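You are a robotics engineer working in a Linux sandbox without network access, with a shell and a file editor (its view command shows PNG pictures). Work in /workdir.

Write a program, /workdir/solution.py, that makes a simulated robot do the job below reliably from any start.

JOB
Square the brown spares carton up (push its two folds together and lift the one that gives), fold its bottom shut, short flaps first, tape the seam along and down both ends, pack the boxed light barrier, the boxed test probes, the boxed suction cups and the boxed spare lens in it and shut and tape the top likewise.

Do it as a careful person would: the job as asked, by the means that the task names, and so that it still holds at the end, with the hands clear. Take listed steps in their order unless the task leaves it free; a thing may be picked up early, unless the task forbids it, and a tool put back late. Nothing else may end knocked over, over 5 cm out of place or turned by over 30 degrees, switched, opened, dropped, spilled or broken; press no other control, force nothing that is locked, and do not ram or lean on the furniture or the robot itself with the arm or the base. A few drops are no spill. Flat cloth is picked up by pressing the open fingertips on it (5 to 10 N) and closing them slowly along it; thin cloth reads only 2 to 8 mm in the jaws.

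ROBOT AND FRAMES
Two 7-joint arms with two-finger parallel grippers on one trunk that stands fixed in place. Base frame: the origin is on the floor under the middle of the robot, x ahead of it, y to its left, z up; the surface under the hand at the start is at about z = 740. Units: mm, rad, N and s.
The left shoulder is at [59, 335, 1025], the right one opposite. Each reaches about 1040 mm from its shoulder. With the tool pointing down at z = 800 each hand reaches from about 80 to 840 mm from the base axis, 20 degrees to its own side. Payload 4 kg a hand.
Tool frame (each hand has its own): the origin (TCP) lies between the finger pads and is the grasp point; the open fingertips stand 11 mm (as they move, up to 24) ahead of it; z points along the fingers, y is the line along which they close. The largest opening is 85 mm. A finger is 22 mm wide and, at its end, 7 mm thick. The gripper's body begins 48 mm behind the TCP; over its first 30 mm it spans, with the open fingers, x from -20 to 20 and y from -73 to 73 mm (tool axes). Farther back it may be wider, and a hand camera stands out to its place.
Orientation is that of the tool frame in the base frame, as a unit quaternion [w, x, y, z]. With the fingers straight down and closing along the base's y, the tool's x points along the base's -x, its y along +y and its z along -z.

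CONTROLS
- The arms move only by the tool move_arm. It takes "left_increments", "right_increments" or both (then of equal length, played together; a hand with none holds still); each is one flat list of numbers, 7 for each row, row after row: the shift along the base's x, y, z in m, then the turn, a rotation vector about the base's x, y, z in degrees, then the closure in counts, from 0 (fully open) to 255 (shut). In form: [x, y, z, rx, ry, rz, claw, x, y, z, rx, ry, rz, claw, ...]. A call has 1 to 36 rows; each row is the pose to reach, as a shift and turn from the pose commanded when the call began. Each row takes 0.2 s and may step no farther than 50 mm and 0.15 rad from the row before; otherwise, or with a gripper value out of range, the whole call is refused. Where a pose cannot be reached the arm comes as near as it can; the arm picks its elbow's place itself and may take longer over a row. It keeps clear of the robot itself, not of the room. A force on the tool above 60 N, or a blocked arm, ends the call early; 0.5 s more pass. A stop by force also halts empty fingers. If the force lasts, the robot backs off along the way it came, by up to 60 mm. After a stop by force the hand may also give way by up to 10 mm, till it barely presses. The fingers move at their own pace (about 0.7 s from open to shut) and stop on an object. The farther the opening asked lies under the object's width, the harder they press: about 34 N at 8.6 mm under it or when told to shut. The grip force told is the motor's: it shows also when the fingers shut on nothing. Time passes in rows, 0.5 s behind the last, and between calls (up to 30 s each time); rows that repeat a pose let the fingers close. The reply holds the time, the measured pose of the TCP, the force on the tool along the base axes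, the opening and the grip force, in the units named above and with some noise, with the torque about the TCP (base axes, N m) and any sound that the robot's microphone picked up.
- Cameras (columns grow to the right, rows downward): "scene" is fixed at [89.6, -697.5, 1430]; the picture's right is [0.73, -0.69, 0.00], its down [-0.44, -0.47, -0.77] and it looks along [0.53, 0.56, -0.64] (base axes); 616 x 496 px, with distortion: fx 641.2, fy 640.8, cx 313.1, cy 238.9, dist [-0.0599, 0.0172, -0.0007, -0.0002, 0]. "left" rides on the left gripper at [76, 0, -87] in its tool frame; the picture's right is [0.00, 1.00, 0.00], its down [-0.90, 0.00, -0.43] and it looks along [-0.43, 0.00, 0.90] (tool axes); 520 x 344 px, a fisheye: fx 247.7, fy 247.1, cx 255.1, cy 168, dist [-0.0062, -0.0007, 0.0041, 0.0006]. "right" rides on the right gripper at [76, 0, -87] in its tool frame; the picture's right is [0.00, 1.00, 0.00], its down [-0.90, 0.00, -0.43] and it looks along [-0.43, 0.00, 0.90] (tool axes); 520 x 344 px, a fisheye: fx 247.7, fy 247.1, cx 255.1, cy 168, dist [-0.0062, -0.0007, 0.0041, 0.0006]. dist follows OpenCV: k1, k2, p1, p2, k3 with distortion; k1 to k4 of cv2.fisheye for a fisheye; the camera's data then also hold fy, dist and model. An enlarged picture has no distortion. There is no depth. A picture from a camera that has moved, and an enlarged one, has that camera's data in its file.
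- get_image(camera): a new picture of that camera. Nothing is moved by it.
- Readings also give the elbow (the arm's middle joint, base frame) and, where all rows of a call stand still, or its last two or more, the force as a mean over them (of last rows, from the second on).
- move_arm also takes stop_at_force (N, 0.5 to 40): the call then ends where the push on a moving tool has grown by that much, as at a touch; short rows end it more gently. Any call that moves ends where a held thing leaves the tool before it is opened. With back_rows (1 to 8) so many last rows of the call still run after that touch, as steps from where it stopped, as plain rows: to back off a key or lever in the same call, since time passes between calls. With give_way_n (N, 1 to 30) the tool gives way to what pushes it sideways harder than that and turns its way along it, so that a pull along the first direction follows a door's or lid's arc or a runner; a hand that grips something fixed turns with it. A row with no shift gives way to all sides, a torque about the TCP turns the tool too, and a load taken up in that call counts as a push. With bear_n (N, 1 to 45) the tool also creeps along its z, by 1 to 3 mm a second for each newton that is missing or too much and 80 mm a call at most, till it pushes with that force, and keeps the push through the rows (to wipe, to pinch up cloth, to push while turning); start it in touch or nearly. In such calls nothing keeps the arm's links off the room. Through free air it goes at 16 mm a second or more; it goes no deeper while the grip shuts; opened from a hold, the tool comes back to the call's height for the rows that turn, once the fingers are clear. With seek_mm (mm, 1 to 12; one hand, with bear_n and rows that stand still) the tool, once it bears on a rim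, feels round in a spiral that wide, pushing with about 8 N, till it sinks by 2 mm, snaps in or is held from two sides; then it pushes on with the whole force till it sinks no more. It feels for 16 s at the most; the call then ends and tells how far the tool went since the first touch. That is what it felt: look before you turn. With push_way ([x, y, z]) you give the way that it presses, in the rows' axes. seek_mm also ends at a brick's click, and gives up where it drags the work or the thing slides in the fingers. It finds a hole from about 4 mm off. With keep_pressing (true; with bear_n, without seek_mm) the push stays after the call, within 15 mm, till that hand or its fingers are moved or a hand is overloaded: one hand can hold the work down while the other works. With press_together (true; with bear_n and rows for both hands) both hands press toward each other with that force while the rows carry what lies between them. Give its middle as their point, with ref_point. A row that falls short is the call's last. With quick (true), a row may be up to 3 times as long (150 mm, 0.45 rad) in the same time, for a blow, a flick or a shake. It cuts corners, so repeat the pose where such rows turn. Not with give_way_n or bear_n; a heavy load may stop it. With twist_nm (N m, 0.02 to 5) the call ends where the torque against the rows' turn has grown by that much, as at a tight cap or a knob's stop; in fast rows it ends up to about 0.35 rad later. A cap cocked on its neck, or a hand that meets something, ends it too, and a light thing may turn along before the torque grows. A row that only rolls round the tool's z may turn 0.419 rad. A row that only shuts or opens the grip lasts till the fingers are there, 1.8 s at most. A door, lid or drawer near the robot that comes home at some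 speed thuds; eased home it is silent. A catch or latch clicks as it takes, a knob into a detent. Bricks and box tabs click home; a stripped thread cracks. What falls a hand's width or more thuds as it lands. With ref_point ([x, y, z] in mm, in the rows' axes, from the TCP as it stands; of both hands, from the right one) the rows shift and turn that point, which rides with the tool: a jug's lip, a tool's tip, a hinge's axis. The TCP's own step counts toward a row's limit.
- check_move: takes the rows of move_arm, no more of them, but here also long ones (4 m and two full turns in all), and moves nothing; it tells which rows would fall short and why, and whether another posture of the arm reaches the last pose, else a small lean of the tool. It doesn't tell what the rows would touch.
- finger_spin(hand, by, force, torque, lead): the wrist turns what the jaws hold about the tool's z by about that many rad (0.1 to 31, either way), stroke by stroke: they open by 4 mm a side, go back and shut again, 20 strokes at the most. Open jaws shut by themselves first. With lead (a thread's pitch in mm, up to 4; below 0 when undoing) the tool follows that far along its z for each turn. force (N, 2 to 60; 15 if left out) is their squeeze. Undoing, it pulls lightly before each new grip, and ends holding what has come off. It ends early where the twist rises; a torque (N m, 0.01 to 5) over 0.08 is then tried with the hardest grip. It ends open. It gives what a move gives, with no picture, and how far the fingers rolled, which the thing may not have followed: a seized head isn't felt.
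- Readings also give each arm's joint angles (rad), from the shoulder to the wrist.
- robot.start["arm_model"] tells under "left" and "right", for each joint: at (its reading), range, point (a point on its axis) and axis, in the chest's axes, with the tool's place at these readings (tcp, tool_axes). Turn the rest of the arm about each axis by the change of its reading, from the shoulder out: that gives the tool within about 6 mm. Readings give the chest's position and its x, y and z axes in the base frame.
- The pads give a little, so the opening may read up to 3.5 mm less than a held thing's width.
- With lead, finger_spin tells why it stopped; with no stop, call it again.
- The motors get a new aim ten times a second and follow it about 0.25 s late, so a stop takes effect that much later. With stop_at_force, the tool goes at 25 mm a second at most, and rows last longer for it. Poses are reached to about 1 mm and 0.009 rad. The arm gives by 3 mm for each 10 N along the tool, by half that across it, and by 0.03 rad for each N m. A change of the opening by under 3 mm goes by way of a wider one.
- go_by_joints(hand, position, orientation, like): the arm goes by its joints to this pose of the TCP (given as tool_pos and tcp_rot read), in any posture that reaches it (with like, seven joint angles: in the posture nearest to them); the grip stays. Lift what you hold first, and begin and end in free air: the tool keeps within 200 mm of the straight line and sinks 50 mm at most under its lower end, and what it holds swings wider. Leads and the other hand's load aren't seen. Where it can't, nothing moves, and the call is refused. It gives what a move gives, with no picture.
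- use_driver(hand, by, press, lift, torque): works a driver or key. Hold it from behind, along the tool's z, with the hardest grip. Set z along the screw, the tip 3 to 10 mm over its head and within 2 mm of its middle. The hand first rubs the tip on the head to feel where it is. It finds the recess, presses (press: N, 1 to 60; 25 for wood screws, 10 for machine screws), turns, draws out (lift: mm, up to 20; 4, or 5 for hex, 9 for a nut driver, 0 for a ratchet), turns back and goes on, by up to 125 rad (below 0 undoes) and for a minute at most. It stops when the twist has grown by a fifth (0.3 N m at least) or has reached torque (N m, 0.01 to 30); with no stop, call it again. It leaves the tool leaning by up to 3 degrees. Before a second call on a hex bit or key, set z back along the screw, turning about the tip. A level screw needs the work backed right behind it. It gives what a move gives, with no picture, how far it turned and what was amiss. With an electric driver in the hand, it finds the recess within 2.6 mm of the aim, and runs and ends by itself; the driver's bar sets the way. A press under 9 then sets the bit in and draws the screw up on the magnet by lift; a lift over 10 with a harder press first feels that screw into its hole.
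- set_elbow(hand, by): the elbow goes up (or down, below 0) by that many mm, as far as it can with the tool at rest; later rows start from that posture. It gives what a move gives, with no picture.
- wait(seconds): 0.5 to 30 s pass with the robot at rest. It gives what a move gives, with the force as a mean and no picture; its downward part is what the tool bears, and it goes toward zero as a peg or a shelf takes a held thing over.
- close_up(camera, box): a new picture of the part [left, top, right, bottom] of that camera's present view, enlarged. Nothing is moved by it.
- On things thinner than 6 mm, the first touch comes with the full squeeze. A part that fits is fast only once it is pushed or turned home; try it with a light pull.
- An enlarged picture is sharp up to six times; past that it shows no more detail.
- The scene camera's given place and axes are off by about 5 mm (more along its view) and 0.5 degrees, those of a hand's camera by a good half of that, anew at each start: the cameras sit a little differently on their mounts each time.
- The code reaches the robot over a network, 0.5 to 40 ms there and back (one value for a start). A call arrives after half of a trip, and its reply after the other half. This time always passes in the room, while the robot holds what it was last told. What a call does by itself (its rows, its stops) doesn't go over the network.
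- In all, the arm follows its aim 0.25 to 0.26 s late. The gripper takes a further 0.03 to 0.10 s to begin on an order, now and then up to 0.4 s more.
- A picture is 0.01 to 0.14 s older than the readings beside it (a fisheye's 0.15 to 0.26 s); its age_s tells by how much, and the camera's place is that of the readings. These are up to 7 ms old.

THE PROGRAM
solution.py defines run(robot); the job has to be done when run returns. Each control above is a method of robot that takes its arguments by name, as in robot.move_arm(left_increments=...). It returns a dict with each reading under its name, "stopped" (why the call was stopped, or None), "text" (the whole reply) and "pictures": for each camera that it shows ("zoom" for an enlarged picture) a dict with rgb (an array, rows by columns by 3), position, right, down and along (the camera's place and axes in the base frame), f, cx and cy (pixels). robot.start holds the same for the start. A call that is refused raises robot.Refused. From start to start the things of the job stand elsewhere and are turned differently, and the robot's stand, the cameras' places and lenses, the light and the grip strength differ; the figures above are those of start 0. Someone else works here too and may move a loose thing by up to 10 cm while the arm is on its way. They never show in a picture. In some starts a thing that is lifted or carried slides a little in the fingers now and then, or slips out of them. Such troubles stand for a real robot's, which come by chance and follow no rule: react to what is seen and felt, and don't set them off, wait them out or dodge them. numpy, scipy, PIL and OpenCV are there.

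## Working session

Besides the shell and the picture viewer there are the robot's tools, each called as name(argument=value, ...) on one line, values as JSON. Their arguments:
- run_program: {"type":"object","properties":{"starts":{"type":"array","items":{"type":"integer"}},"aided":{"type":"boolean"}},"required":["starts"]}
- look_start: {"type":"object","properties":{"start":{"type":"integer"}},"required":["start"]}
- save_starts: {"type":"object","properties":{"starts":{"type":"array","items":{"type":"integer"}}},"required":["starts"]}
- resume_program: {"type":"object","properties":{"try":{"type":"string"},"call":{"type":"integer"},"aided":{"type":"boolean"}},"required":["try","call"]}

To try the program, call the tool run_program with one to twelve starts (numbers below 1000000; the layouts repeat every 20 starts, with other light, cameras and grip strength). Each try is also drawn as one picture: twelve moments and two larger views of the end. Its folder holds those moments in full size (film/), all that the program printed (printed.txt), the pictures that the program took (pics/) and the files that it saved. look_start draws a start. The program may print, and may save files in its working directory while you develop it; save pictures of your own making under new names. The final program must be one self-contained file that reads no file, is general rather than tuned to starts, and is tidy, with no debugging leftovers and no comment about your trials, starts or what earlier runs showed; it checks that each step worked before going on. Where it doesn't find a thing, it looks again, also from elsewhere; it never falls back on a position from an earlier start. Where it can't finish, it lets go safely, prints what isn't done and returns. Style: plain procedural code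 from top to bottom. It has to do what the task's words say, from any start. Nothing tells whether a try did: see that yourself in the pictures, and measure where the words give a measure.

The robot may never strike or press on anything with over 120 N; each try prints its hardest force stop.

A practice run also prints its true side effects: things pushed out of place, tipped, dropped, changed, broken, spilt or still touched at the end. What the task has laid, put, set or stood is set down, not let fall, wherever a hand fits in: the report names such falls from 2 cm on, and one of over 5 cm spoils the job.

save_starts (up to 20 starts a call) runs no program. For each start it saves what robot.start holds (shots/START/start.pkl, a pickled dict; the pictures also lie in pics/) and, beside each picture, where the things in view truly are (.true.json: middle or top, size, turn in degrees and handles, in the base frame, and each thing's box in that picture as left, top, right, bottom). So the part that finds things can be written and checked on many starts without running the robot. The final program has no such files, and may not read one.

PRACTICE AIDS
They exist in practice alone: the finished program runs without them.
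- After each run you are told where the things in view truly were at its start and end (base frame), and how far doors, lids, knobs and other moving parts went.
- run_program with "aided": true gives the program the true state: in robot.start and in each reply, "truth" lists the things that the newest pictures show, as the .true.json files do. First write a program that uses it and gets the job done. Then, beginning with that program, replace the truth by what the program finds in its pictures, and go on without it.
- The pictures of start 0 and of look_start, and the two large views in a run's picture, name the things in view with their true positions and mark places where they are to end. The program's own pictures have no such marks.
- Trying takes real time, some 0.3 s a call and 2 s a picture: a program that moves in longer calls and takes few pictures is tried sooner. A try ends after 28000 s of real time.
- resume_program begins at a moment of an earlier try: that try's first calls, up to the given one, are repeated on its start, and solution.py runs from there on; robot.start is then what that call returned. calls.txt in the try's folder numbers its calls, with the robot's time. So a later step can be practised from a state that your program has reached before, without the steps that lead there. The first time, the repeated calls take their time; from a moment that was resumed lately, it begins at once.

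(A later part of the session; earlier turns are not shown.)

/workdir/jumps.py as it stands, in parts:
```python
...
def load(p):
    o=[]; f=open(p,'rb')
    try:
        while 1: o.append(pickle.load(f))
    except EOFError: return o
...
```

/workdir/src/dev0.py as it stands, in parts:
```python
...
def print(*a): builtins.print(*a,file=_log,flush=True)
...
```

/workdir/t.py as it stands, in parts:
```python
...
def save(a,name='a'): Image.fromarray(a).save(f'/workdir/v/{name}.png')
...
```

```bash
cd /workdir; ls runs/095_start214; ls runs/095_start214/pics | head -200 | tr '\n' ' '; echo; cat runs/095_start214/printed.txt; echo; cat check.py
```

```text
calls.txt
film
film.png
pics
printed.txt
solution.py
000_left.json 000_left.png 000_right.json 000_right.png 000_scene.json 000_scene.png 007_left.json 007_left.png 009_right.json 009_right.png 014_left.json 014_left.png 016_right.json 016_right.png 021_right.json 021_right.png 027_right.json 027_right.png 032_left.json 032_left.png 038_left.json 038_left.png 046_right.json 046_right.png 052_left.json 052_left.png 069_right.json 069_right.png 083_right.json 083_right.png 098_left.json 098_left.png 119_right.json 119_right.png 127_left.json 127_left.png 141_right.json 141_right.png 146_right.json 146_right.png 161_right.json 161_right.png 173_left.json 173_left.png 212_right.json 212_right.png 227_right.json 227_right.png 233_right.json 233_right.png 237_right.json 237_right.png 243_left.json 243_left.png 247_right.json 247_right.png 279_left.json 279_left.png 283_left.json 283_left.png 299_left.json 299_left.png 303_left.json 303_left.png 313_left.json 313_left.png 317_left.json 317_left.png 320_left.json 320_left.png 324_left.json 324_left.png 329_left.json 329_left.png 345_left.json 345_left.png 349_left.json 349_left.png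 364_left.json 364_left.png 368_left.json 368_left.png 383_left.json 383_left.png 388_right.json 388_right.png 396_left.json 396_left.png 411_right.json 411_right.png 417_right.json 417_right.png 431_right.json 431_right.png 443_left.json 443_left.png 484_right.json 484_right.png 497_right.json 497_right.png 505_right.json 505_right.png 510_right.json 510_right.png 516_left.json 516_left.png 
The boxed test probes has slipped out of the fingers.
The carton is packed, shut and taped.

# usage: check.py RUN out first count : per start: bottom strip (right end, left end), packed boxes, top strip (right end, left end)
import sys,glob,json,numpy as np
from PIL import Image,ImageDraw
run,out,a,n=sys.argv[1],sys.argv[2],int(sys.argv[3]),int(sys.argv[4])
D=sorted(glob.glob(f'runs/{run}_start*'))[a:a+n]; W,H=250,190
o=Image.new('RGB',(5*W,H*len(D)))
for r,d in enumerate(D):
    P=[p for p in sorted(glob.glob(d+'/pics/*.png'),key=lambda p:int(p.split('/')[-1].split('_')[0])) if 'scene' not in p]
    J=[json.load(open(p[:-4]+'.json')) for p in P]
    pairs=[i for i in range(len(P)-1) if 'right' in P[i] and 'left' in P[i+1] and J[i]['along'][1]>.4 and J[i+1]['along'][1]<-.4 and J[i]['along'][2]<-.5]
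    b=[i for i in pairs if J[i]['position'][2]>1030][-1]; t=pairs[-1]
    inside=[i for i in range(b,t) if 'left' in P[i] and J[i]['along'][2]<-.9 and J[i]['position'][2]>1150 and J[i]['position'][1]<-100][-1]
    for c,i in enumerate((b,b+1,inside,t,t+1)):
        im=Image.open(P[i]).convert('RGB').crop((130,5,380,195))
        if c!=2: im=im.rotate(180)
        o.paste(im,(c*W,r*H))
    ImageDraw.Draw(o).text((3,r*H+3),d[-3:],fill='yellow')
o.save(out)
```

```bash
cd /workdir; sed -n 1,420p solution.py
```

```text
"""Squares the brown spares carton up, tapes its bottom, packs four boxes and tapes its top.

Poses are 4 x 4 matrices in mm. A carton's frame has its origin in the middle of the walls,
y along the seam (to the robot's left), x away from the robot and z up.
"""

import re
from contextlib import suppress
from types import SimpleNamespace

import cv2
import numpy as np
from scipy.optimize import minimize
from scipy.spatial.transform import Rotation

X, Y, Z = np.eye(3)
BASE = np.eye(4)
HANDS = ("left", "right")
TABLE = 740.0

rig = SimpleNamespace(robot=None, reply=None, aim={}, claw={}, held={}, camera_error={}, sounds=[])


class Failure(Exception):
    """A step did not work."""


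class OutOfReach(Failure):
    """An arm can't take a pose."""


class NotFound(Failure):
    """A thing is not to be seen."""


class Slipped(Failure):
    """A held thing has left the fingers."""


# ---------------------------------------------------------------- geometry

def unit(vector):
    vector = np.asarray(vector, float)
    return vector / np.linalg.norm(vector)


def sin(degrees):
    return np.sin(np.radians(degrees))


def cos(degrees):
    return np.cos(np.radians(degrees))


def at(x=0.0, y=0.0, z=0.0):
    pose = np.eye(4)
    pose[:3, 3] = x, y, z
    return pose


def rotated(rotation):
    pose = np.eye(4)
    pose[:3, :3] = rotation
    return pose


def turn(axis, degrees):
    return rotated(cv2.Rodrigues(unit(axis) * np.radians(degrees))[0])


def aimed(fingers, camera):
    """The tool's orientation with the fingers along one direction, the camera toward another."""
    z = unit(fingers)
    x = unit(camera - z * np.dot(camera, z))
    return rotated(np.c_[x, np.cross(z, x), z])


def spot(pose):
    return pose[:3, 3].copy()


def heading(pose):
    return np.degrees(np.arctan2(pose[1, 0], pose[0, 0]))


def apart(first, second):
    return np.linalg.norm(spot(first) - spot(second))


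def wrapped(degrees, period=360):
    return (degrees + period / 2) % period - period / 2


def placed(pose, points):
    return np.asarray(points, float) @ pose[:3, :3].T + pose[:3, 3]


def rotation_between(first, second):
    return Rotation.from_matrix(second[:3, :3] @ first[:3, :3].T).as_rotvec()


def blend(first, second, share):
    rotation = Rotation.from_rotvec(share * rotation_between(first, second)).as_matrix()
    return at(*(spot(first) + share * (spot(second) - spot(first)))) @ rotated(rotation @ first[:3, :3])


def sweep(first, last, step):
    return np.linspace(first, last, int(np.ceil(abs(last - first) / step)) + 1)


# ---------------------------------------------------------------- the arms

def measured(hand):
    w, x, y, z = rig.reply[hand + "_tcp_rot"]
    return at(*rig.reply[hand + "_tool_pos"]) @ rotated(Rotation.from_quat([x, y, z, w]).as_matrix())


def force(hand):
    return np.array(rig.reply[hand + "_wrist_force"])


def opening(hand):
    return rig.reply[hand + "_grip_width"]


def set_opening(hand, width):
    """The fingers go to this width (mm) during the hand's next move."""
    rig.claw[hand] = int(np.clip(round(3 * (85 - width)), 0, 255))


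def take_reply(reply):
    rig.reply = reply
    for line in reply["text"].splitlines():
        if line.startswith("heard:"):
            rig.sounds += [sound.strip() for sound in line[6:].split(",")]


def connect(robot):
    rig.robot, rig.reply, rig.held, rig.sounds = robot, robot.start, {}, []
    for hand in HANDS:
        rig.aim[hand], rig.camera_error[hand] = measured(hand), np.zeros(3)
        set_opening(hand, opening(hand))


def hold(hand, thing):
    """From now on every move checks that the thing is still in the fingers."""
    rig.held[hand], thing.width = thing, opening(hand)


def check_hold():
    for hand, thing in list(rig.held.items()):
        if opening(hand) < thing.width - 5:
            del rig.held[hand]
            thing.fallen = True
            print(f"The {thing.name} has slipped out of the fingers.")
            raise Slipped(f"the {thing.name} is no longer held")


def rows_between(first, second, step, swing):
    """Rows (a pose for each hand) that lead from one set of poses to another."""
    count = 1
    for hand in second:
        angle = np.linalg.norm(rotation_between(first[hand], second[hand]))
        count = max(count, int(np.ceil(max(apart(first[hand], second[hand]) / step, angle / swing) - 1e-6)))
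    return [{hand: blend(first[hand], second[hand], k / count) for hand in second}
            for k in range(1, count + 1)]


def send_rows(rows, options):
    """Plays up to 36 rows and returns how many of them were reached."""
    increments = {}
    for hand in rows[0]:
        start = rig.aim[hand]
        increments[hand + "_increments"] = [
            float(value) for row in rows
            for value in (*(spot(row[hand]) - spot(start)) / 1000,
                          *np.degrees(rotation_between(start, row[hand])), rig.claw[hand])]
    take_reply(rig.robot.move_arm(**increments, **options))
    stop = rig.reply["stopped"] or "".join(
        line for line in rig.reply["text"].splitlines() if "out of reach" in line)
    last_row = re.search(r"row (\d+)", stop)
    played = int(last_row[1]) if last_row else len(rows)
    rig.aim.update(rows[played - 1])
    for hand in HANDS:
        if rig.reply["stopped"] or f"{hand} hand out of reach" in stop:
            rig.aim[hand] = measured(hand)
    check_hold()
    return played - bool(stop), stop


def move(left=None, right=None, frame=BASE, step=45.0, swing=0.14, touch=None, **options):
    """Moves the hands together through poses given in a frame.

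    step is the length of a row in mm, one for all poses or one for each. With touch (N) the
    move ends where the hand meets that force; whether it did is returned.
    """
    paths = {hand: np.reshape(poses, (-1, 4, 4))
             for hand, poses in zip(HANDS, (left, right)) if poses is not None}
    count = max(len(path) for path in paths.values())
    rows, last = [], rig.aim
    for index, length in enumerate(np.broadcast_to(step, count)):
        goal = {hand: frame @ path[min(index, len(path) - 1)] for hand, path in paths.items()}
        rows += rows_between(last, goal, length, swing)
        last = goal
    setbacks, before = 0, dict(rig.aim)
    while rows:
        reached, stop = send_rows(rows[:36], {"stop_at_force": touch} if touch else options)
        rows = rows[reached:]
        if "as much as was asked" in stop:
            return True
        if stop:
            setbacks += 1
            if setbacks > 2 or not ("left the tool" in stop or "out of reach" in stop):
                raise (OutOfReach if "out of reach" in stop else Failure)(stop)
            if rig.reply["stopped"]:
                rows = [before | row for row in rows]
            rows = rows_between(rig.aim, rows[0], 45.0, 0.14) + rows[1:]
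    return False


def move_one(hand, poses, **options):
    return move(**{hand: poses}, **options)


def loosen(*hands):
    """Opens fingers a little during their next move, so that what they press on does not count as held."""
    for hand in hands:
        rig.claw[hand] = max(rig.claw[hand] - 12, 0)


def grip(hand, width):
    set_opening(hand, width)
    move_one(hand, rig.aim[hand])


def release(hand, width):
    rig.held.pop(hand, None)
    grip(hand, width)


def bear(hand, poses, frame, way, push, step):
    """Moves a hand through poses in a frame while it pushes along a way with a force.

    Returns the frame, shifted as far as the hand has had to creep for that.
    """
    move_one(hand, poses, frame=frame, step=step, bear_n=push, push_way=way.tolist())
    creep = (spot(measured(hand)) - spot(rig.aim[hand])) @ way + 0.2 * push
    rig.aim[hand] = at(*creep * way) @ rig.aim[hand]
    if creep > 25:
        raise Failure(f"the {hand} hand finds nothing to press on")
    return at(*creep * way) @ frame


SHOULDER = np.array([60, 335.4, 1024.9])
UPPER_ARM, FOREARM, HAND = 421.0, 314.0, 309.0
JOINT_LIMITS = np.radians([170, 120, 170, 142, 170, 114, 170])


def side_of(hand):
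    return 1 if hand == "left" else -1


def from_shoulder(hand, pose):
    """Where the wrist is, seen from the shoulder."""
    return placed(pose, (0, 0, -HAND)) - SHOULDER * (1, side_of(hand), 1)


def elbow_place(hand, pose, swing):
    """Where the elbow is, seen from the shoulder, when it is swung outward from its highest place by an angle."""
    wrist = from_shoulder(hand, pose)
    span, way = np.linalg.norm(wrist), unit(wrist)
    along = (span ** 2 + UPPER_ARM ** 2 - FOREARM ** 2) / (2 * span)
    across = placed(turn(way, -side_of(hand) * swing), unit(Z - way * way[2]))
    return along * way + np.sqrt(max(UPPER_ARM ** 2 - along ** 2, 1)) * across


def swing_elbow(hand, swing):
    """Raises or lowers the elbow to a swing with the hand at rest; an elbow that points inward is only raised."""
    for _ in range(3):
        before, elbow = measured(hand), rig.reply[hand + "_elbow"] - SHOULDER * (1, side_of(hand), 1)
        outward = elbow @ (elbow_place(hand, before, 90) - elbow_place(hand, before, -90)) > 0
        rise = (elbow_place(hand, before, swing * outward) - elbow)[2]
        if abs(rise) < 12:
            break
        take_reply(rig.robot.set_elbow(hand=hand, by=float(np.clip(rise, -400, 400))))
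        if apart(measured(hand), before) > 2:
            rig.aim[hand] = measured(hand) @ np.linalg.inv(before) @ rig.aim[hand]
        check_hold()


def posture(hand, pose, swing=0):
    """The plain joint angles for a pose and a swing of the elbow."""
    side, wrist, elbow = side_of(hand), from_shoulder(hand, pose), elbow_place(hand, pose, swing)
    frame, angles = Rotation.identity(), []
    for link in (elbow, wrist - elbow):
        x, y, z = frame.inv().apply(unit(link))
        ahead = -1 if not angles and link[:2] @ wrist[:2] < 0 else 1
        angles += [np.arctan2(ahead * y, ahead * x), ahead * np.arccos(z)]
        frame = frame * Rotation.from_euler("ZY", angles[-2:])
    angles += list((frame.inv() * Rotation.from_matrix((pose @ turn(Z, 180))[:3, :3])).as_euler("ZYZ"))
    return np.array(angles) * (-side, 1, side, 1, side, 1, side)


def strain(hand, pose, swing=0):
    """How near a pose takes an arm to one of its limits: 1 at the limit."""
    span = np.linalg.norm(from_shoulder(hand, pose))
    return max(*np.abs(posture(hand, pose, swing)) / JOINT_LIMITS, span / 728, 243 / span)


def go_by_joints(hand, pose, angles):
    """Returns whether the arm found a way to the pose."""
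    x, y, z, w = Rotation.from_matrix(pose[:3, :3]).as_quat()
    try:
        take_reply(rig.robot.go_by_joints(hand=hand, position=spot(pose).tolist(), orientation=[w, x, y, z],
                                          like=angles.tolist()))
    except rig.robot.Refused:
        return False
    stop = rig.reply["stopped"]
    rig.aim.update({hand: measured(hand) for hand in HANDS} if stop else {hand: pose})
    check_hold()
    if stop and "left the tool" not in stop:
        raise Failure(stop)
    return not stop


def travel(hand, pose, swing=0):
    """Takes a hand through free air by the arm's joints, so that the arm ends in a plain posture."""
    swings = sorted(swing + np.array([0, 15, -15, 30, -30]), key=lambda swing: max(strain(hand, pose, swing), 1))
    if not any(go_by_joints(hand, pose, posture(hand, pose, swing)) for swing in swings[:3]):
        roll = side_of(hand) * np.degrees(posture(hand, pose)[6] - rig.reply[hand + "_joint angles"][6])
        move_one(hand, [rig.aim[hand] @ turn(Z, roll / 2 if abs(roll) > 150 else 0), pose])


def wrist_bend(hand, pose):
    """The least angle between the forearm and the fingers that a pose allows."""
    wrist = from_shoulder(hand, pose)
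    span = np.linalg.norm(wrist)
    at_wrist = np.arccos(np.clip((span ** 2 + FOREARM ** 2 - UPPER_ARM ** 2) / (2 * span * FOREARM), -1, 1))
    return np.degrees(np.arccos(wrist @ pose[:3, 2] / span) - at_wrist)


def within_reach(hand, pose):
    """The pose, shifted on its level if the arm would have to stretch, fold or bend too far."""
    wrist = from_shoulder(hand, pose)
    nearest, farthest = np.sqrt(np.maximum(np.array([275, 722]) ** 2 - wrist[2] ** 2, 1))
    radius = np.hypot(*wrist[:2])
    for allowed in sweep(np.clip(radius, nearest, farthest), nearest, 8):
        shifted = at(*wrist[:2] * (allowed / radius - 1)) @ pose
        if wrist_bend(hand, shifted) < 107:
            break
    return shifted


def aloft(hand, pose):
    """The pose, lifted to where the hand clears everything on the table."""
    return within_reach(hand, at(z=max(1040 - spot(pose)[2], 0)) @ pose)


def fly(left=None, right=None):
    """Takes the hands up, across and down to their goals."""
    goals = {hand: pose for hand, pose in zip(HANDS, (left, right)) if pose is not None}
    far = [hand for hand, goal in goals.items()
           if apart(rig.aim[hand], goal) > 30 or np.linalg.norm(rotation_between(rig.aim[hand], goal)) > 0.5]
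    if any(spot(rig.aim[hand])[2] < 1030 for hand in far):
        move(**{hand: aloft(hand, rig.aim[hand]) for hand in far})
    for hand in far:
        travel(hand, aloft(hand, goals[hand]))
    if any(not np.allclose(rig.aim[hand], goal, atol=1e-3) or abs(85 - rig.claw[hand] / 3 - opening(hand)) > 12
           for hand, goal in goals.items()):
        move(**goals)


PARKING = {"left": at(430, 280, 1120) @ aimed(-Z, Y), "right": at(430, -520, 1120) @ aimed(-Z, X)}


def park(*hands):
    """Takes hands out of the way."""
    fly(**{hand: PARKING[hand] for hand in hands})


def back_off(*hands):
    """Draws hands back from whatever they touch."""
    for hand in hands:
        if hand not in rig.held:
            set_opening(hand, max(opening(hand) + 4, 30))
    with suppress(Failure):
        move(**{hand: [rig.aim[hand], at(z=15) @ rig.aim[hand] @ at(z=-40)] for hand in hands}, step=10)


# ---------------------------------------------------------------- seeing

# A thing's frame lies on the table under its middle. Its shape is a list of convex parts.
MAP_CORNER, MAP_CELLS, CELL = np.array([100.0, -840.0]), (200, 340), 4.0
FINGER_ROW = 185


def block(length, width, height, x=0.0, y=0.0, bottom=0.0):
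    return np.array([(x + a * length / 2, y + b * width / 2, z)
                     for a in (-1, 1) for b in (-1, 1) for z in (bottom, height)])


def colour_masks(rgb):
    """Tells the pixels apart by their colour, taking the teal table as the reference."""
    red, green, blue = np.log(cv2.GaussianBlur(np.float32(rgb), (0, 0), 0.6) + 4).transpose(2, 0, 1)
    red, blue, light = red - green, blue - green, green - 5.1
    teal = (red < -0.25) & (abs(blue) < 0.14) & (light > -1)
    if teal.sum() > 3000:
        red, blue, light = [layer - np.median(layer[teal]) for layer in (red, blue, light)]
        red -= 0.42
    grey = (abs(red) < 0.17) & (abs(blue) < 0.13)
    dark = (grey & (light < -0.55)) | (light < -2.3)
    dark[FINGER_ROW:] |= grown(grown(dark[FINGER_ROW:], -2), 11) > 0
    orange = (red > 0.25) & (blue < -0.6) & (light > -0.9)
    masks = {"table": (red < -0.22) & (abs(blue) < 0.15),
             "brown": (red > 0.04) & (red > -0.3 * blue) & (red - blue > 0.25) & ~orange,
             "orange": orange,
             "red": (red > 0.55) & (blue > -0.4),
             "print": (red > 0.36) & (blue > -0.35),
             "blue": blue > 0.18,
             "yellow": (blue < -0.35) & (red > -0.14) & (red < -0.3 * blue),
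```

```bash
cd /workdir; cat > inside.py <<'EOF'
# usage: inside.py RUN out first count : every look into the carton while it is packed
import sys,glob,json
from PIL import Image,ImageDraw
run,out,a,n=sys.argv[1],sys.argv[2],int(sys.argv[3]),int(sys.argv[4])
D=sorted(glob.glob(f'runs/{run}_start*'))[a:a+n]; W,H=230,180
rows=[]
for d in D:
    P=[p for p in sorted(glob.glob(d+'/pics/*.png'),key=lambda p:int(p.split('/')[-1].split('_')[0])) if 'scene' not in p]
    J=[json.load(open(p[:-4]+'.json')) for p in P]
    pairs=[i for i in range(len(P)-1) if 'right' in P[i] and 'left' in P[i+1] and J[i]['along'][1]>.4 and J[i+1]['along'][1]<-.4 and J[i]['along'][2]<-.5]
    b=[i for i in pairs if J[i]['position'][2]>1030][-1]; t=pairs[-1]
    ins=[i for i in range(b,t) if 'left' in P[i] and J[i]['along'][2]<-.9 and J[i]['position'][2]>1150 and J[i]['position'][1]<-100]
    rows.append((d,[P[i] for i in ins]))
    print(d,[P[i].split('/')[-1] for i in ins])
o=Image.new('RGB',(max(len(r[1]) for r in rows)*W,H*len(rows)))
for r,(d,ps) in enumerate(rows):
    for c,p in enumerate(ps):
        o.paste(Image.open(p).convert('RGB').crop((140,10,370,190)),(c*W,r*H))
    ImageDraw.Draw(o).text((3,r*H+3),d[-3:],fill='yellow')
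o.save(out)
EOF
python3 inside.py 095 v/in_a.png 0 5; python3 inside.py 095 v/in_b.png 5 5
```

```text
runs/095_start210 ['266_left.png', '286_left.png', '306_left.png', '325_left.png', '344_left.png']
runs/095_start211 ['267_left.png', '287_left.png', '307_left.png', '326_left.png', '345_left.png']
runs/095_start212 ['281_left.png', '301_left.png', '321_left.png', '340_left.png', '359_left.png']
runs/095_start213 ['283_left.png', '303_left.png', '323_left.png', '342_left.png', '361_left.png']
runs/095_start214 ['279_left.png', '299_left.png', '313_left.png', '345_left.png', '364_left.png', '383_left.png']
runs/095_start215 ['263_left.png', '284_left.png', '304_left.png', '323_left.png', '342_left.png']
runs/095_start216 ['299_left.png', '319_left.png', '339_left.png', '358_left.png', '377_left.png']
runs/095_start217 ['299_left.png', '319_left.png', '339_left.png', '358_left.png', '377_left.png']
runs/095_start218 ['282_left.png', '302_left.png', '322_left.png', '341_left.png', '380_left.png']
runs/095_start219 ['285_left.png', '305_left.png', '325_left.png', '344_left.png', '363_left.png']
```

```bash
cd /workdir; sed -n 420,1000p solution.py
```

```text
             "yellow": (blue < -0.35) & (red > -0.14) & (red < -0.3 * blue),
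             "green": (blue < -0.2) & (red < -0.14),
             "white": grey,
             "seen": True}
    masks["ground"] = masks["table"] | masks["brown"]
    masks["gun"] = masks["red"] | orange | grey
    return {name: mask & ~dark for name, mask in masks.items()}


def view_of(hand, picture):
    axes = np.array([picture["right"], picture["down"], picture["along"]])
    position = np.array(picture["position"]) + measured(hand)[:3, :3] @ rig.camera_error[hand]
    return SimpleNamespace(picture=picture, axes=axes, position=position, masks=colour_masks(picture["rgb"]))


def sampled(view, layers, points):
    """What some layers of a fisheye's picture show at a grid of points in space."""
    rays = (points - view.position) @ view.axes.T
    radius = np.hypot(rays[..., 0], rays[..., 1]) + 1e-9
    angle = np.minimum(np.arctan2(radius, rays[..., 2]), 1.4)
    picture = view.picture
    scale = angle * np.polyval([*picture["dist"][::-1], 1], angle ** 2) / radius
    columns = np.float32(picture["f"] * scale * rays[..., 0] + picture["cx"])
    rows = np.float32(picture["fy"] * scale * rays[..., 1] + picture["cy"])
    return [cv2.remap(np.float32(layer), columns, rows, cv2.INTER_LINEAR) for layer in layers]


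def level_grid(height, corner, cells, cell):
    xs, ys = np.meshgrid(*[corner[axis] + cell * np.arange(cells[axis]) for axis in (0, 1)])
    return np.stack([xs, ys, np.full_like(xs, height)], -1)


def from_above(view, names, height, corner=MAP_CORNER, cells=MAP_CELLS, cell=CELL):
    """Colour masks of a view as maps of a level plane: columns along x, rows along y."""
    return sampled(view, [view.masks[name] for name in names], level_grid(height, corner, cells, cell))


def steepness(view, height=TABLE, corner=MAP_CORNER, cells=MAP_CELLS, cell=CELL):
    """A map of how steeply a view looks down on a level plane, 1 at the most."""
    rays = level_grid(height, corner, cells, cell) - view.position
    return np.float32(-rays[..., 2] / np.linalg.norm(rays, axis=-1))


def map_points(mask):
    return MAP_CORNER + CELL * np.argwhere(mask)[:, ::-1]


def filled(outlines, corner=MAP_CORNER, cells=MAP_CELLS, cell=CELL):
    """A map on which the convex hulls of some sets of points are filled."""
    canvas = np.zeros(cells[::-1], np.uint8)
    for points in outlines:
        hull = cv2.convexHull(np.int32(np.round((points[:, :2] - corner) / cell * 16)))
        cv2.fillConvexPoly(canvas, hull, 1, shift=4)
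    return canvas


def grown(mask, cells):
    size = 2 * abs(int(cells)) + 1
    disc = cv2.getStructuringElement(cv2.MORPH_ELLIPSE, (size, size))
    return (cv2.dilate if cells > 0 else cv2.erode)(np.uint8(mask), disc)


def search(views, colour, backdrop, parts, region):
    """The pose within a region of the map at which a thing's outline matches its colour best."""
    height = TABLE + max(part[:, 2].max() for part in parts)
    own, table, seen = np.sum([steepness(view) ** 8 * from_above(view, (colour, backdrop, "seen"), height)
                               for view in views], axis=0)
    own, table = own / np.maximum(seen, 0.005), table / np.maximum(seen, 0.005)
    reach = int(max(np.hypot(part[:, 0], part[:, 1]).max() for part in parts) / CELL) + 6
    best, pose = -1.0, None
    for yaw in range(-180, 180, 10):
        inside = filled([placed(turn(Z, yaw), part) for part in parts], -reach * CELL, (2 * reach + 1,) * 2)
        around = grown(inside, 6) - grown(inside, 1)
        match = (cv2.filter2D(own, -1, np.float32(inside / inside.sum() - around / around.sum()))
                 * cv2.filter2D(table, -1, np.float32(around / around.sum())) * region)
        row, column = np.unravel_index(match.argmax(), match.shape)
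        if match[row, column] > best:
            best, pose = match[row, column], at(*(MAP_CORNER + CELL * np.array([column, row])), TABLE) @ turn(Z, yaw)
    return pose


def fit(view, colour, shape, guess, form=()):
    """Fits a thing's silhouette to a view, starting from a guess at its pose.

    shape gives the thing's parts; its arguments, if any, are fitted too, starting from form.
    The answer's quality, from 0 to 1, tells how well the silhouette's edge follows the colour's.
    """
    height = TABLE + max(part[:, 2].max() for part in shape(*form))

    def pose_at(values):
        return at(*values[:2]) @ guess @ turn(Z, values[2])

    def silhouette(values):
        rays = [placed(pose_at(values), part) - view.position for part in shape(*values[3:])]
        return [view.position + ray * (height - view.position[2]) / ray[:, 2:] for ray in rays]

    values = np.array([0.0, 0.0, 0.0, *form])
    extent = np.vstack(silhouette(values))[:, :2]
    cell = max(np.ptp(extent, axis=0).max() / 300, 0.5)
    window = extent.min(0) - 60, tuple(np.int32((np.ptp(extent, axis=0) + 120) / cell)), cell
    own, table, seen = from_above(view, (colour, "table", "seen"), height, *window)
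    weight = (own - table - 0.25 * (seen - own - table)) * steepness(view, height, *window) ** 3
    for spread in (10, 2):
        values = minimize(lambda values: -cv2.sumElems(weight * filled(silhouette(values), *window))[0], values,
                          method="Nelder-Mead",
                          options={"initial_simplex": np.r_[[values], values + spread * np.eye(len(values))],
                                   "xatol": 0.15, "fatol": np.inf}).x
    inside = filled(silhouette(values), *window)
    near, far = np.array([0.008, 0.033]) * np.linalg.norm(spot(guess) - view.position) / cell
    inner, outer = grown(inside, -near) - grown(inside, -far), grown(inside, far) - grown(inside, near)
    quality = ((own * inner).sum() / max((seen * inner).sum(), 0.6 * inner.sum(), 1)
               - (own * outer).sum() / max(outer.sum(), 1))
    return SimpleNamespace(pose=pose_at(values), form=values[3:], quality=quality,
                           score=(weight * inside).sum() * cell ** 2)


def share_of(view, colour, part, pose):
    """How much of a part's top shows a colour."""
    window = spot(pose)[:2] - 200, (200, 200), 2.0
    mask, = from_above(view, [colour], spot(pose)[2] + part[:, 2].max(), *window)
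    return mask[filled([placed(pose, part)], *window) > 0].mean()


def tape_contrast(view, points, across):
    """How much more orange a view is on a band of the tape's width, through some points, than beside it."""
    offsets = np.arange(-41, 42, 2)
    grid = points[:, None] + offsets[:, None] * across
    red, _, blue = np.log(np.array(sampled(view, view.picture["rgb"].transpose(2, 0, 1), grid)) + 8)
    return (red - blue)[:, abs(offsets) < 24].mean(axis=1) - (red - blue)[:, abs(offsets) > 24].mean(axis=1)


def flat_carton():
    return [block(241, 337, 8)]


def lying_carton(angle):
    """The carton on a long wall, its short walls at an angle to the table."""
    return [np.r_[block(242, 205, 0, y=70 * cos(angle)),
                  block(242, 205, 0, y=-70 * cos(angle)) + (6 + 140 * abs(sin(angle))) * Z]]


def standing_carton(height):
    def shape(angle):
        walls = [block(0, 205, height, side * 72.5 * sin(angle), side * 70 * cos(angle)) for side in (1, -1)]
        return [np.vstack(walls)]
    return shape


def half_shut_carton(middle):
    """The standing carton with its short flaps down and its long flaps up."""
    return lambda: [block(145, 205, middle + 49), *[block(3, 198, middle + 121, side * 71) for side in (1, -1)]]


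def tape_gun():
    """The gun's red parts: the hub of its roll, and its handle."""
    hub = np.array([(35.5 + 35.5 * cos(angle), 10.8 + 35.5 * sin(angle), 55) for angle in range(0, 360, 15)])
    return [hub, block(128, 21, 42, -88, -17, 16)]


def upturned_gun():
    """The gun with its side plate up: the roll, the handle and the two halves of the plate."""
    roll = np.array([(36 + 53 * cos(angle), 53 * sin(angle) - 9, z) for angle in range(0, 360, 15) for z in (5, 54)])
    return [roll, block(112, 20, 36, -96, 18, 8), block(105, 54, 55, 13, 6, 51),
            np.array([(66, -22, 59), (20, 38, 57), (140, 60, 63), (149, 50, 63)])]


# ---------------------------------------------------------------- finding things

CAMERA = at(76, 0, -87) @ turn(Y, -11.5)


def eye(point, distance, camera, gaze=-Z):
    """The tool's pose that has a point in the middle of the view that the fingers leave free."""
    return at(*point) @ aimed(gaze, camera) @ at(z=-distance) @ np.linalg.inv(CAMERA)


def go_to_look(**goals):
    """Takes hands as near to their viewpoints as they come."""
    try:
        fly(**{hand: within_reach(hand, goal) for hand, goal in goals.items()})
    except OutOfReach:
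        pass


def snapshot(hand):
    take_reply(rig.robot.wait(seconds=0.5))
    return view_of(hand, rig.robot.get_image(camera=hand)["pictures"][hand])


def survey(hands, shift=0):
    """Views of the table from high above."""
    views = []
    for hand in hands:
        set_opening(hand, 85)
    for x, tilt in ((390, 0), (530, 25)):
        go_to_look(**{hand: at(x, (170 if hand == "left" else -400) + shift, 1130) @ turn(Y, -tilt) @ aimed(-Z, X)
                      for hand in hands})
        views += [snapshot(hand) for hand in hands]
    return views


def refit(view, thing):
    """Updates a thing's pose from a view if it is seen well there, and not on the fixtures."""
    found = fit(view, thing.colour, thing.shape, thing.pose, thing.form)
    covered = filled([placed(found.pose, part) for part in thing.shape(*found.form)])
    seen = found.quality > 0.5 and (covered & bench.region).sum() > 0.8 * covered.sum()
    if seen:
        thing.pose, thing.form = found.pose, found.form
    return seen


def seek(views, thing):
    """Sets a thing's pose to its best match in some views; of two like ends, the one nearer its old turn."""
    pose = search(views, thing.colour, "ground" if thing.fallen else "table", thing.shape(*thing.form), bench.region)
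    reversed_ = thing.name != bench.gun.name and abs(wrapped(heading(pose) - heading(thing.pose))) > 90
    thing.pose = pose @ turn(Z, 180 * reversed_)


def locate(hand, thing, viewpoint):
    """Looks at a thing from a viewpoint, a function of its pose, until it is seen where it was expected."""
    shifts = [0, -150 * side_of(hand), 100 * side_of(hand)]
    for _ in range(7):
        go_to_look(**{hand: viewpoint(thing.pose)})
        view, expected = snapshot(hand), thing.pose
        if not refit(view, thing):
            seek([view], thing)
            if not refit(view, thing):
                if not shifts:
                    break
                thing.pose = expected
                seek(survey([hand], shifts.pop(0)), thing)
                continue
        if apart(thing.pose, expected) < 25 and abs(wrapped(heading(thing.pose) - heading(expected))) < 15:
            return view
    raise NotFound(f"the {thing.name} is not found")


def calibrate(hand, thing):
    """Finds how far a hand's camera sits from its given place by looking at one thing from two sides."""
    top = max(part[:, 2].max() for part in thing.shape()) * Z
    for _ in range(3):
        equations, places = [], []
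        for camera in (-Y, Y):
            locate(hand, thing, lambda pose: eye(spot(pose) + top, 240, camera))
            equations.append(np.c_[np.eye(2), -measured(hand)[:2, :2]])
            places.append(spot(thing.pose)[:2])
        error = np.linalg.lstsq(np.vstack(equations), np.hstack(places), rcond=None)[0][2:]
        if np.abs(error).max() < 10:
            rig.camera_error[hand] = np.r_[error, 0]
            return


# ---------------------------------------------------------------- the bench and the plan

bench = SimpleNamespace()

UPSIDE_DOWN, UPRIGHT, ON_SIDE = 121.5, 54.0, 73.0


def new_thing(name, colour, shape, **more):
    return SimpleNamespace(name=name, colour=colour, shape=shape, form=(), pose=BASE, fallen=False, **more)


def new_box(name, colour, size, along, lean, offset):
    """A box, its place along the carton's seam and how it is held."""
    box = new_thing("boxed " + name, colour, lambda: [block(*box.size)],
                    size=size, along=along, lean=lean, offset=offset)
    return box


def footprint(thing):
    return filled([placed(thing.pose, part) for part in thing.shape(*thing.form)])


def list_things():
    bench.boxes = [new_box("light barrier", "blue", (90, 46, 32), -47, 25, 14),
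                   new_box("test probes", "yellow", (70, 42, 26), 42, 0, -12),
                   new_box("suction cups", "green", (80, 40, 34), -47, 25, 14),
                   new_box("spare lens", "white", (66, 48, 40), 42, 0, -12)]
    bench.gun = new_thing("tape gun", "red", tape_gun)
    bench.carton = new_thing("carton", "brown", flat_carton)


def find_things():
    views = [view_of(hand, rig.reply["pictures"][hand]) for hand in HANDS]
    move(**{hand: at(z=1130 - spot(rig.aim[hand])[2]) @ rig.aim[hand] for hand in HANDS})
    views += survey(HANDS)
    free = grown(grown(np.max([from_above(view, ["table"], TABLE)[0] for view in views], axis=0) > 0.5, -2), 2)
    _, labels, stats, _ = cv2.connectedComponentsWithStats(free)
    free = labels == 1 + stats[1:, cv2.CC_STAT_AREA].argmax()
    bench.region = filled([map_points(free)])
    for thing in (bench.gun, bench.carton, *bench.boxes):
        seek(views, thing)
    calibrate("right", bench.gun)
    movable = filled([placed(bench.gun.pose, part) for part in GUN_OUTLINE])
    for thing in (bench.carton, *bench.boxes):
        movable |= footprint(thing)
    bench.free = grown(grown(free | (grown(movable, 6) & bench.region), 2), -2)
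    bench.region = grown(bench.free, 3)
    calibrate("left", min(bench.boxes, key=lambda box: apart(box.pose, at(430, 150, TABLE))))
    park("left")
    look_at_flat()
    plan_places()


def look_at_flat():
    """Finds the flat carton, its frame turned so that the printed wall, over the fold that gives, is on the right."""
    carton = bench.carton
    set_opening("right", 85)
    view = locate("right", carton, lambda pose: eye(spot(pose), 380 + 140 * abs(sin(heading(pose))), X))
    left, right = [share_of(view, "print", block(60, 110, 10, y=y), carton.pose) for y in (70, -70)]
    carton.pose = carton.pose @ turn(Z, 180 * (left > right))


def plan_places():
    """Chooses where the carton is turned, squared up, tipped and taped, clear of the gun and of what stands behind."""
    gun_side = spot(bench.gun.pose)[1] + 69
    square_y, work_y = max(gun_side + 295, -190), max(gun_side + 200, -190)
    taken = map_points(bench.free == 0)
    behind = taken[(taken[:, 0] > 560) & (taken[:, 1] > square_y - 240) & (taken[:, 1] < square_y + 100)]
    bench.depth = behind[:, 0].min()
    bench.turning = at(min(bench.depth - 225, 470), max(gun_side + 225, square_y - 70), TABLE)
    bench.squaring = at(min(bench.depth - 140, 470), square_y - 70, TABLE)
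    bench.tipping = at(482, work_y, TABLE)
    bench.taping = at(450, max(gun_side + 170, -190), TABLE) @ turn(Z, 10)


def slides():
    """The poses through which the flat carton is slid to the place where it is squared up."""
    yaw = heading(bench.carton.pose)
    if abs(yaw) < 25:
        return [bench.carton.pose, bench.squaring]
    return [bench.carton.pose, *[bench.turning @ turn(Z, angle) for angle in sweep(yaw, 0, 45)], bench.squaring]


def work_area():
    """The map of where the carton and the hands come down to the height of the boxes."""
    poses = slides()
    outlines = [np.r_[placed(blend(first, second, share), block(280, 380, 0))]
                for first, second in zip(poses[1:], poses[2:]) for share in (0, 0.25, 0.5, 0.75)]
    outlines += [np.r_[placed(poses[0], block(236, 332, 0)), placed(poses[1], block(280, 380, 0))],
                 placed(bench.squaring, block(280, 440, 0, y=20)), placed(bench.squaring, block(60, 330, 0, y=165)),
                 placed(bench.tipping, block(290, 340, 0)), placed(bench.taping, block(290, 346, 0))]
    return filled(outlines)


# ---------------------------------------------------------------- the boxes

HAND_OUTLINE = np.array([(97, 0, -82), (97, 0, -115), (-53, 0, -82), (-53, 0, -122), (0, 73, -60), (0, -73, -60),
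                         (77, 48, -140), (77, -48, -140), (-40, 0, -160)])


def box_grasp(box):
    """The left tool's pose in a box's frame; the camera is toward the frame's -x."""
    return at(box.offset, 0, box.size[2] + 3) @ aimed((-sin(box.lean), 0, -cos(box.lean)), -X)


def handier_end(box, pose):
    """Of a box's two like frames, the one from which the left hand takes it more easily."""
    def trouble(pose):
        tool = pose @ box_grasp(box)
        outline = placed(tool, HAND_OUTLINE)
        in_carton = (np.abs(placed(np.linalg.inv(bench.carton.pose), outline))[:, :2] < (88, 118)).all(axis=1).any()
        effort = max(strain("left", at(z=lift) @ tool) for lift in (0, 50))
        return (2 * effort + 3 * (effort > 1) + 2 * (outline[:, 0].max() > bench.depth + 30)
                + 5 * (in_carton and bench.carton.shape is not flat_carton))
    return min((pose, pose @ turn(Z, 180)), key=trouble)


def find_fallen(box):
    """Finds where a box has landed, and on which of its faces."""
    long, middle, short = sorted(box.size, reverse=True)
    box.size, box.fallen = (long, middle, short), True
    seek(survey(["left"]), box)
    go_to_look(left=eye(spot(box.pose) + 40 * Z, 260, -Y))
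    view = snapshot("left")
    seek([view], box)
    guesses = [box.pose @ turn(Z, yaw) for yaw in (0, 45, 90, 135)]
    fits = {size: max((fit(view, box.colour, lambda: [block(*size)], guess) for guess in guesses),
                      key=lambda found: found.score)
            for size in ((long, middle, short), (long, short, middle), (middle, short, long))}
    box.size = max(fits, key=lambda size: fits[size].score)
    box.pose, box.fallen = fits[box.size].pose, False


def slide_clear(box):
    """Slides a hemmed-in box away from its neighbours with the fingertips on its top."""
    shift = spot(free_place(box, grown(footprint(bench.carton), 8))) - spot(box.pose)
    way = unit(shift + X)
    top = at(*spot(box.pose) + box.size[2] * Z)
    tool = min((top @ aimed(-Z - lean * way, camera) @ at(z=-25) for lean in (0.3, 0) for camera in (way, -way)),
               key=lambda tool: max(strain("left", tool), strain("left", at(*shift) @ tool), 0.97))
    set_opening("left", 12)
    fly(within_reach("left", at(z=130) @ tool))
    if move([at(z=40) @ tool, at(z=-10) @ tool], step=5, touch=4):
        end = at(*shift - 2 * Z) @ rig.aim["left"]
        move([end, at(z=30) @ end], step=8)


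def take_box(box):
    """Picks a box up with the left hand."""
    for attempt in range(5):
        set_opening("left", 85)
        if box.fallen:
            find_fallen(box)
        locate("left", box, lambda pose: at(z=95) @ handier_end(box, pose) @ box_grasp(box))
        grasp = min((pose @ box_grasp(box) for pose in (box.pose, box.pose @ turn(Z, 180))),
                    key=lambda tool: np.linalg.norm(rotation_between(rig.aim["left"], tool)))
        box.pose = grasp @ np.linalg.inv(box_grasp(box))
        set_opening("left", box.size[1] + 18)
        move(at(z=32) @ grasp, step=25)
        move(grasp, step=5, touch=6)
        hemmed_in = apart(rig.aim["left"], grasp) > 7
        if not hemmed_in:
            grip("left", box.size[1] - 10)
            if abs(opening("left") - box.size[1] + 1) < 4:
                hold("left", box)
                move(at(z=50) @ grasp, step=17)
                return
        box.fallen = True
        release("left", box.size[1] + 18)
        move(at(z=95) @ grasp, step=25)
        if hemmed_in and attempt > 0:
            slide_clear(box)
    raise Failure(f"the {box.name} can't be picked up")


def free_place(box, avoided):
    """The nearest place on the table with room for a box and the fingers round it."""
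    taken = (bench.free == 0) | (avoided > 0)
    for other in bench.boxes:
        if other is not box:
            taken |= footprint(other) > 0
    room = cv2.distanceTransform(np.uint8(~taken), cv2.DIST_L2, 5)[~taken] * CELL
    points = map_points(~taken)
    cost = np.linalg.norm(points - spot(box.pose)[:2], axis=1) + 30 * np.maximum(box.size[0] / 2 + 22 - room, 0)
    for index in cost.argsort():
        for yaw in (0, 20, -20, 40, -40):
            place = at(*points[index], TABLE) @ turn(Z, heading(box.pose) + yaw)
            if all(strain("left", at(z=lift) @ place @ box_grasp(box)) < 0.97 for lift in (0, 50)):
                return place
    raise Failure(f"there is no room for the {box.name}")


def put_box_down(box, place):
    goal = place @ box_grasp(box)
    if spot(rig.aim["left"])[2] > 900:
        fly(within_reach("left", at(z=90) @ goal))
    move([within_reach("left", at(z=max(spot(goal)[2] + 90 - spot(pose)[2], 0)) @ pose)
          for pose in (rig.aim["left"], goal)] + [at(z=28) @ goal], step=35)
    move(at(z=-6) @ goal, step=5, touch=4)
    box.pose = place
    release("left", box.size[1] + 9)
    move([at(z=40) @ goal, within_reach("left", at(z=95) @ goal)], step=[15, 45])


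def clear_work_area():
    area = work_area()
    for box in bench.boxes * 3:
        if box.fallen:
            find_fallen(box)
        if (grown(footprint(box), 1) & area).any():
            park("right")
            with suppress(Slipped):
                take_box(box)
                put_box_down(box, free_place(box, area))


# ---------------------------------------------------------------- squaring the carton up

def slide(start, goal):
    """Presses on the flat carton with both hands and slides it from one pose to another."""
    between = at(*spot(start)) @ turn(Z, -wrapped(heading(goal) - heading(start)) / 2)
    pads = {"left": at(0, 95, 7) @ aimed((0, -sin(30), -cos(30)), -Y) @ at(11, 0, -20),
            "right": at(0, -95, 10) @ aimed(-Z, X) @ at(z=-20)}
    for hand in HANDS:
        set_opening(hand, 50)
    above = {hand: at(z=25) @ between @ pad for hand, pad in pads.items()}
    if all(apart(rig.aim[hand], above[hand]) < 100 for hand in HANDS):
        move(**above, step=30)
    else:
        fly(**above)
    paths = {}
    for hand, pad in pads.items():
        path = [blend(start, goal, share) @ np.linalg.inv(start) @ between @ pad for share in sweep(0, 1, 0.1)]
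        paths[hand] = path + [at(z=27) @ path[-1]]
    move(**paths, step=[7] + [22] * 10 + [9])


def bring_carton():
    for _ in range(4):
        clear_work_area()
        if spot(rig.aim["left"])[1] < 200:
            park("left")
        planned = bench.carton.pose
        look_at_flat()
        if apart(bench.carton.pose, bench.squaring) < 12 and abs(heading(bench.carton.pose)) < 4:
            return
        if apart(bench.carton.pose, planned) < 10:
            poses = slides()
            for start, goal in zip(poses, poses[1:]):
                slide(start, goal)
            bench.carton.pose = bench.squaring
    raise Failure("the flat carton does not slide")


def left_on_fold(angle, squeeze):
    """The left fingers' sides against the left fold, leaning away as the carton rises to an angle."""
    lean = np.clip(0.68 * (angle - 45), 5, 34)
    return (at(0, 100 - squeeze + min(angle / 30, 3), 2 + 11 * sin(lean)) @ turn(X, -lean)
            @ at(0, 11, 20) @ aimed(-Z, Y))


def rising_fold(angle, radius=140.0):
    return np.array([0, -100 - radius * cos(angle), 3 + radius * sin(angle)])


def right_on_fold(angle, squeeze):
    """The right fingers' sides against the rising fold; toward the end one finger comes over the roof."""
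    depth = np.interp(angle, [0, 45], [7, 10])
    tip = rising_fold(angle) + (-27.5, squeeze - min(angle / 20, 3), -depth)
    return (at(*tip) @ turn(Z, np.interp(angle, [70, 95], [0, 45]))
            @ turn(X, -np.interp(angle, [25, 45], [8, 0]))
            @ turn(Y, -np.interp(angle, [45, 70], [0, 24])) @ aimed(-Z, -Y) @ at(11, -27.5, -20))


def open_carton(flat, squeeze):
    """Pushes the folds together, lifts the right one and bends the carton past square so that it stays."""
    def both_on_folds(stages):
        move([left_on_fold(*stage) for stage in stages], [right_on_fold(*stage) for stage in stages], floor)

    floor = flat @ at(0, 70, 0)
    left, right = left_on_fold(2.4, -15), right_on_fold(2.4, -15)
    for hand in HANDS:
        set_opening(hand, 47)
    fly(floor @ at(z=130) @ left, floor @ at(z=130) @ right)
    move([at(z=15) @ left, left], [at(z=15) @ right, right], floor, step=[45, 8])

    stages = [(2.4, reach) for reach in (*np.linspace(-8, squeeze, 7), squeeze, squeeze, squeeze)]
    angles = np.r_[sweep(2.4, 6, 0.9)[1:], sweep(6, 12, 1.5)[1:], sweep(12, 45, 3)[1:]]
    stages += zip(angles, np.interp(angles, [6, 12, 25, 45], [squeeze, 14, 5, 1.5]))
    both_on_folds(stages)
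    loosen(*HANDS)
    if (force("left") - force("right")) @ flat[:3, 1] / 2 > 13:
        both_on_folds([(angle, -3) for angle in (25, 12, 2.4)] + [(2.4, -15)])
        return False
    both_on_folds([(angle, np.interp(angle, [45, 92], [1.5, 0])) for angle in sweep(45, 95, 3)[1:]])

    left, right = left_on_fold(95, 0), right_on_fold(95, 0)
    stages = [(95, 5), (95, 11), (95, 17)] + [(95, 19)] * 3
    stages += [(angle, np.interp(angle, [110, 134], [19, 14])) for angle in sweep(95, 134, 4.5)]
    stages += [(angle, np.interp(angle, [80, 100, 134], [5, 10, 14])) for angle in sweep(134, 80, 6)]
    path = [at(*(rising_fold(angle) - rising_fold(95) - depth * Z)) @ right for angle, depth in stages]
    path += [at(0, -15, 15) @ path[-1], at(0, -90, 150) @ path[-1]]
    away = [left] * 4 + [at(0, 25, 20) @ left] + [at(0, 25 + 25 * k, 20 + 34 * k) @ left for k in range(1, 6)]
    loosen(*HANDS)
    move(away, path, floor)
    return True


def stays_open():
    """Looks at the opened carton, which lies on a long wall."""
    carton, flat = bench.carton, bench.carton.pose
    carton.pose, carton.shape, carton.form = flat @ at(0, 54, 0), lying_carton, (77,)
    set_opening("left", 85)
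    with suppress(Failure):
        locate("left", carton, lambda pose: pose @ eye((0, 0, 70), 390, Y, (0, -sin(30), -cos(30))))
        if 55 < carton.form[0] < 110:
            return True
    carton.pose, carton.shape, carton.form = flat, flat_carton, ()
    return False


def square_up():
    carton = bench.carton
    for squeeze in (27, 29, 29):
        bring_carton()
        if open_carton(carton.pose, squeeze) and stays_open():
            break
    else:
        raise Failure("the carton does not open")
```

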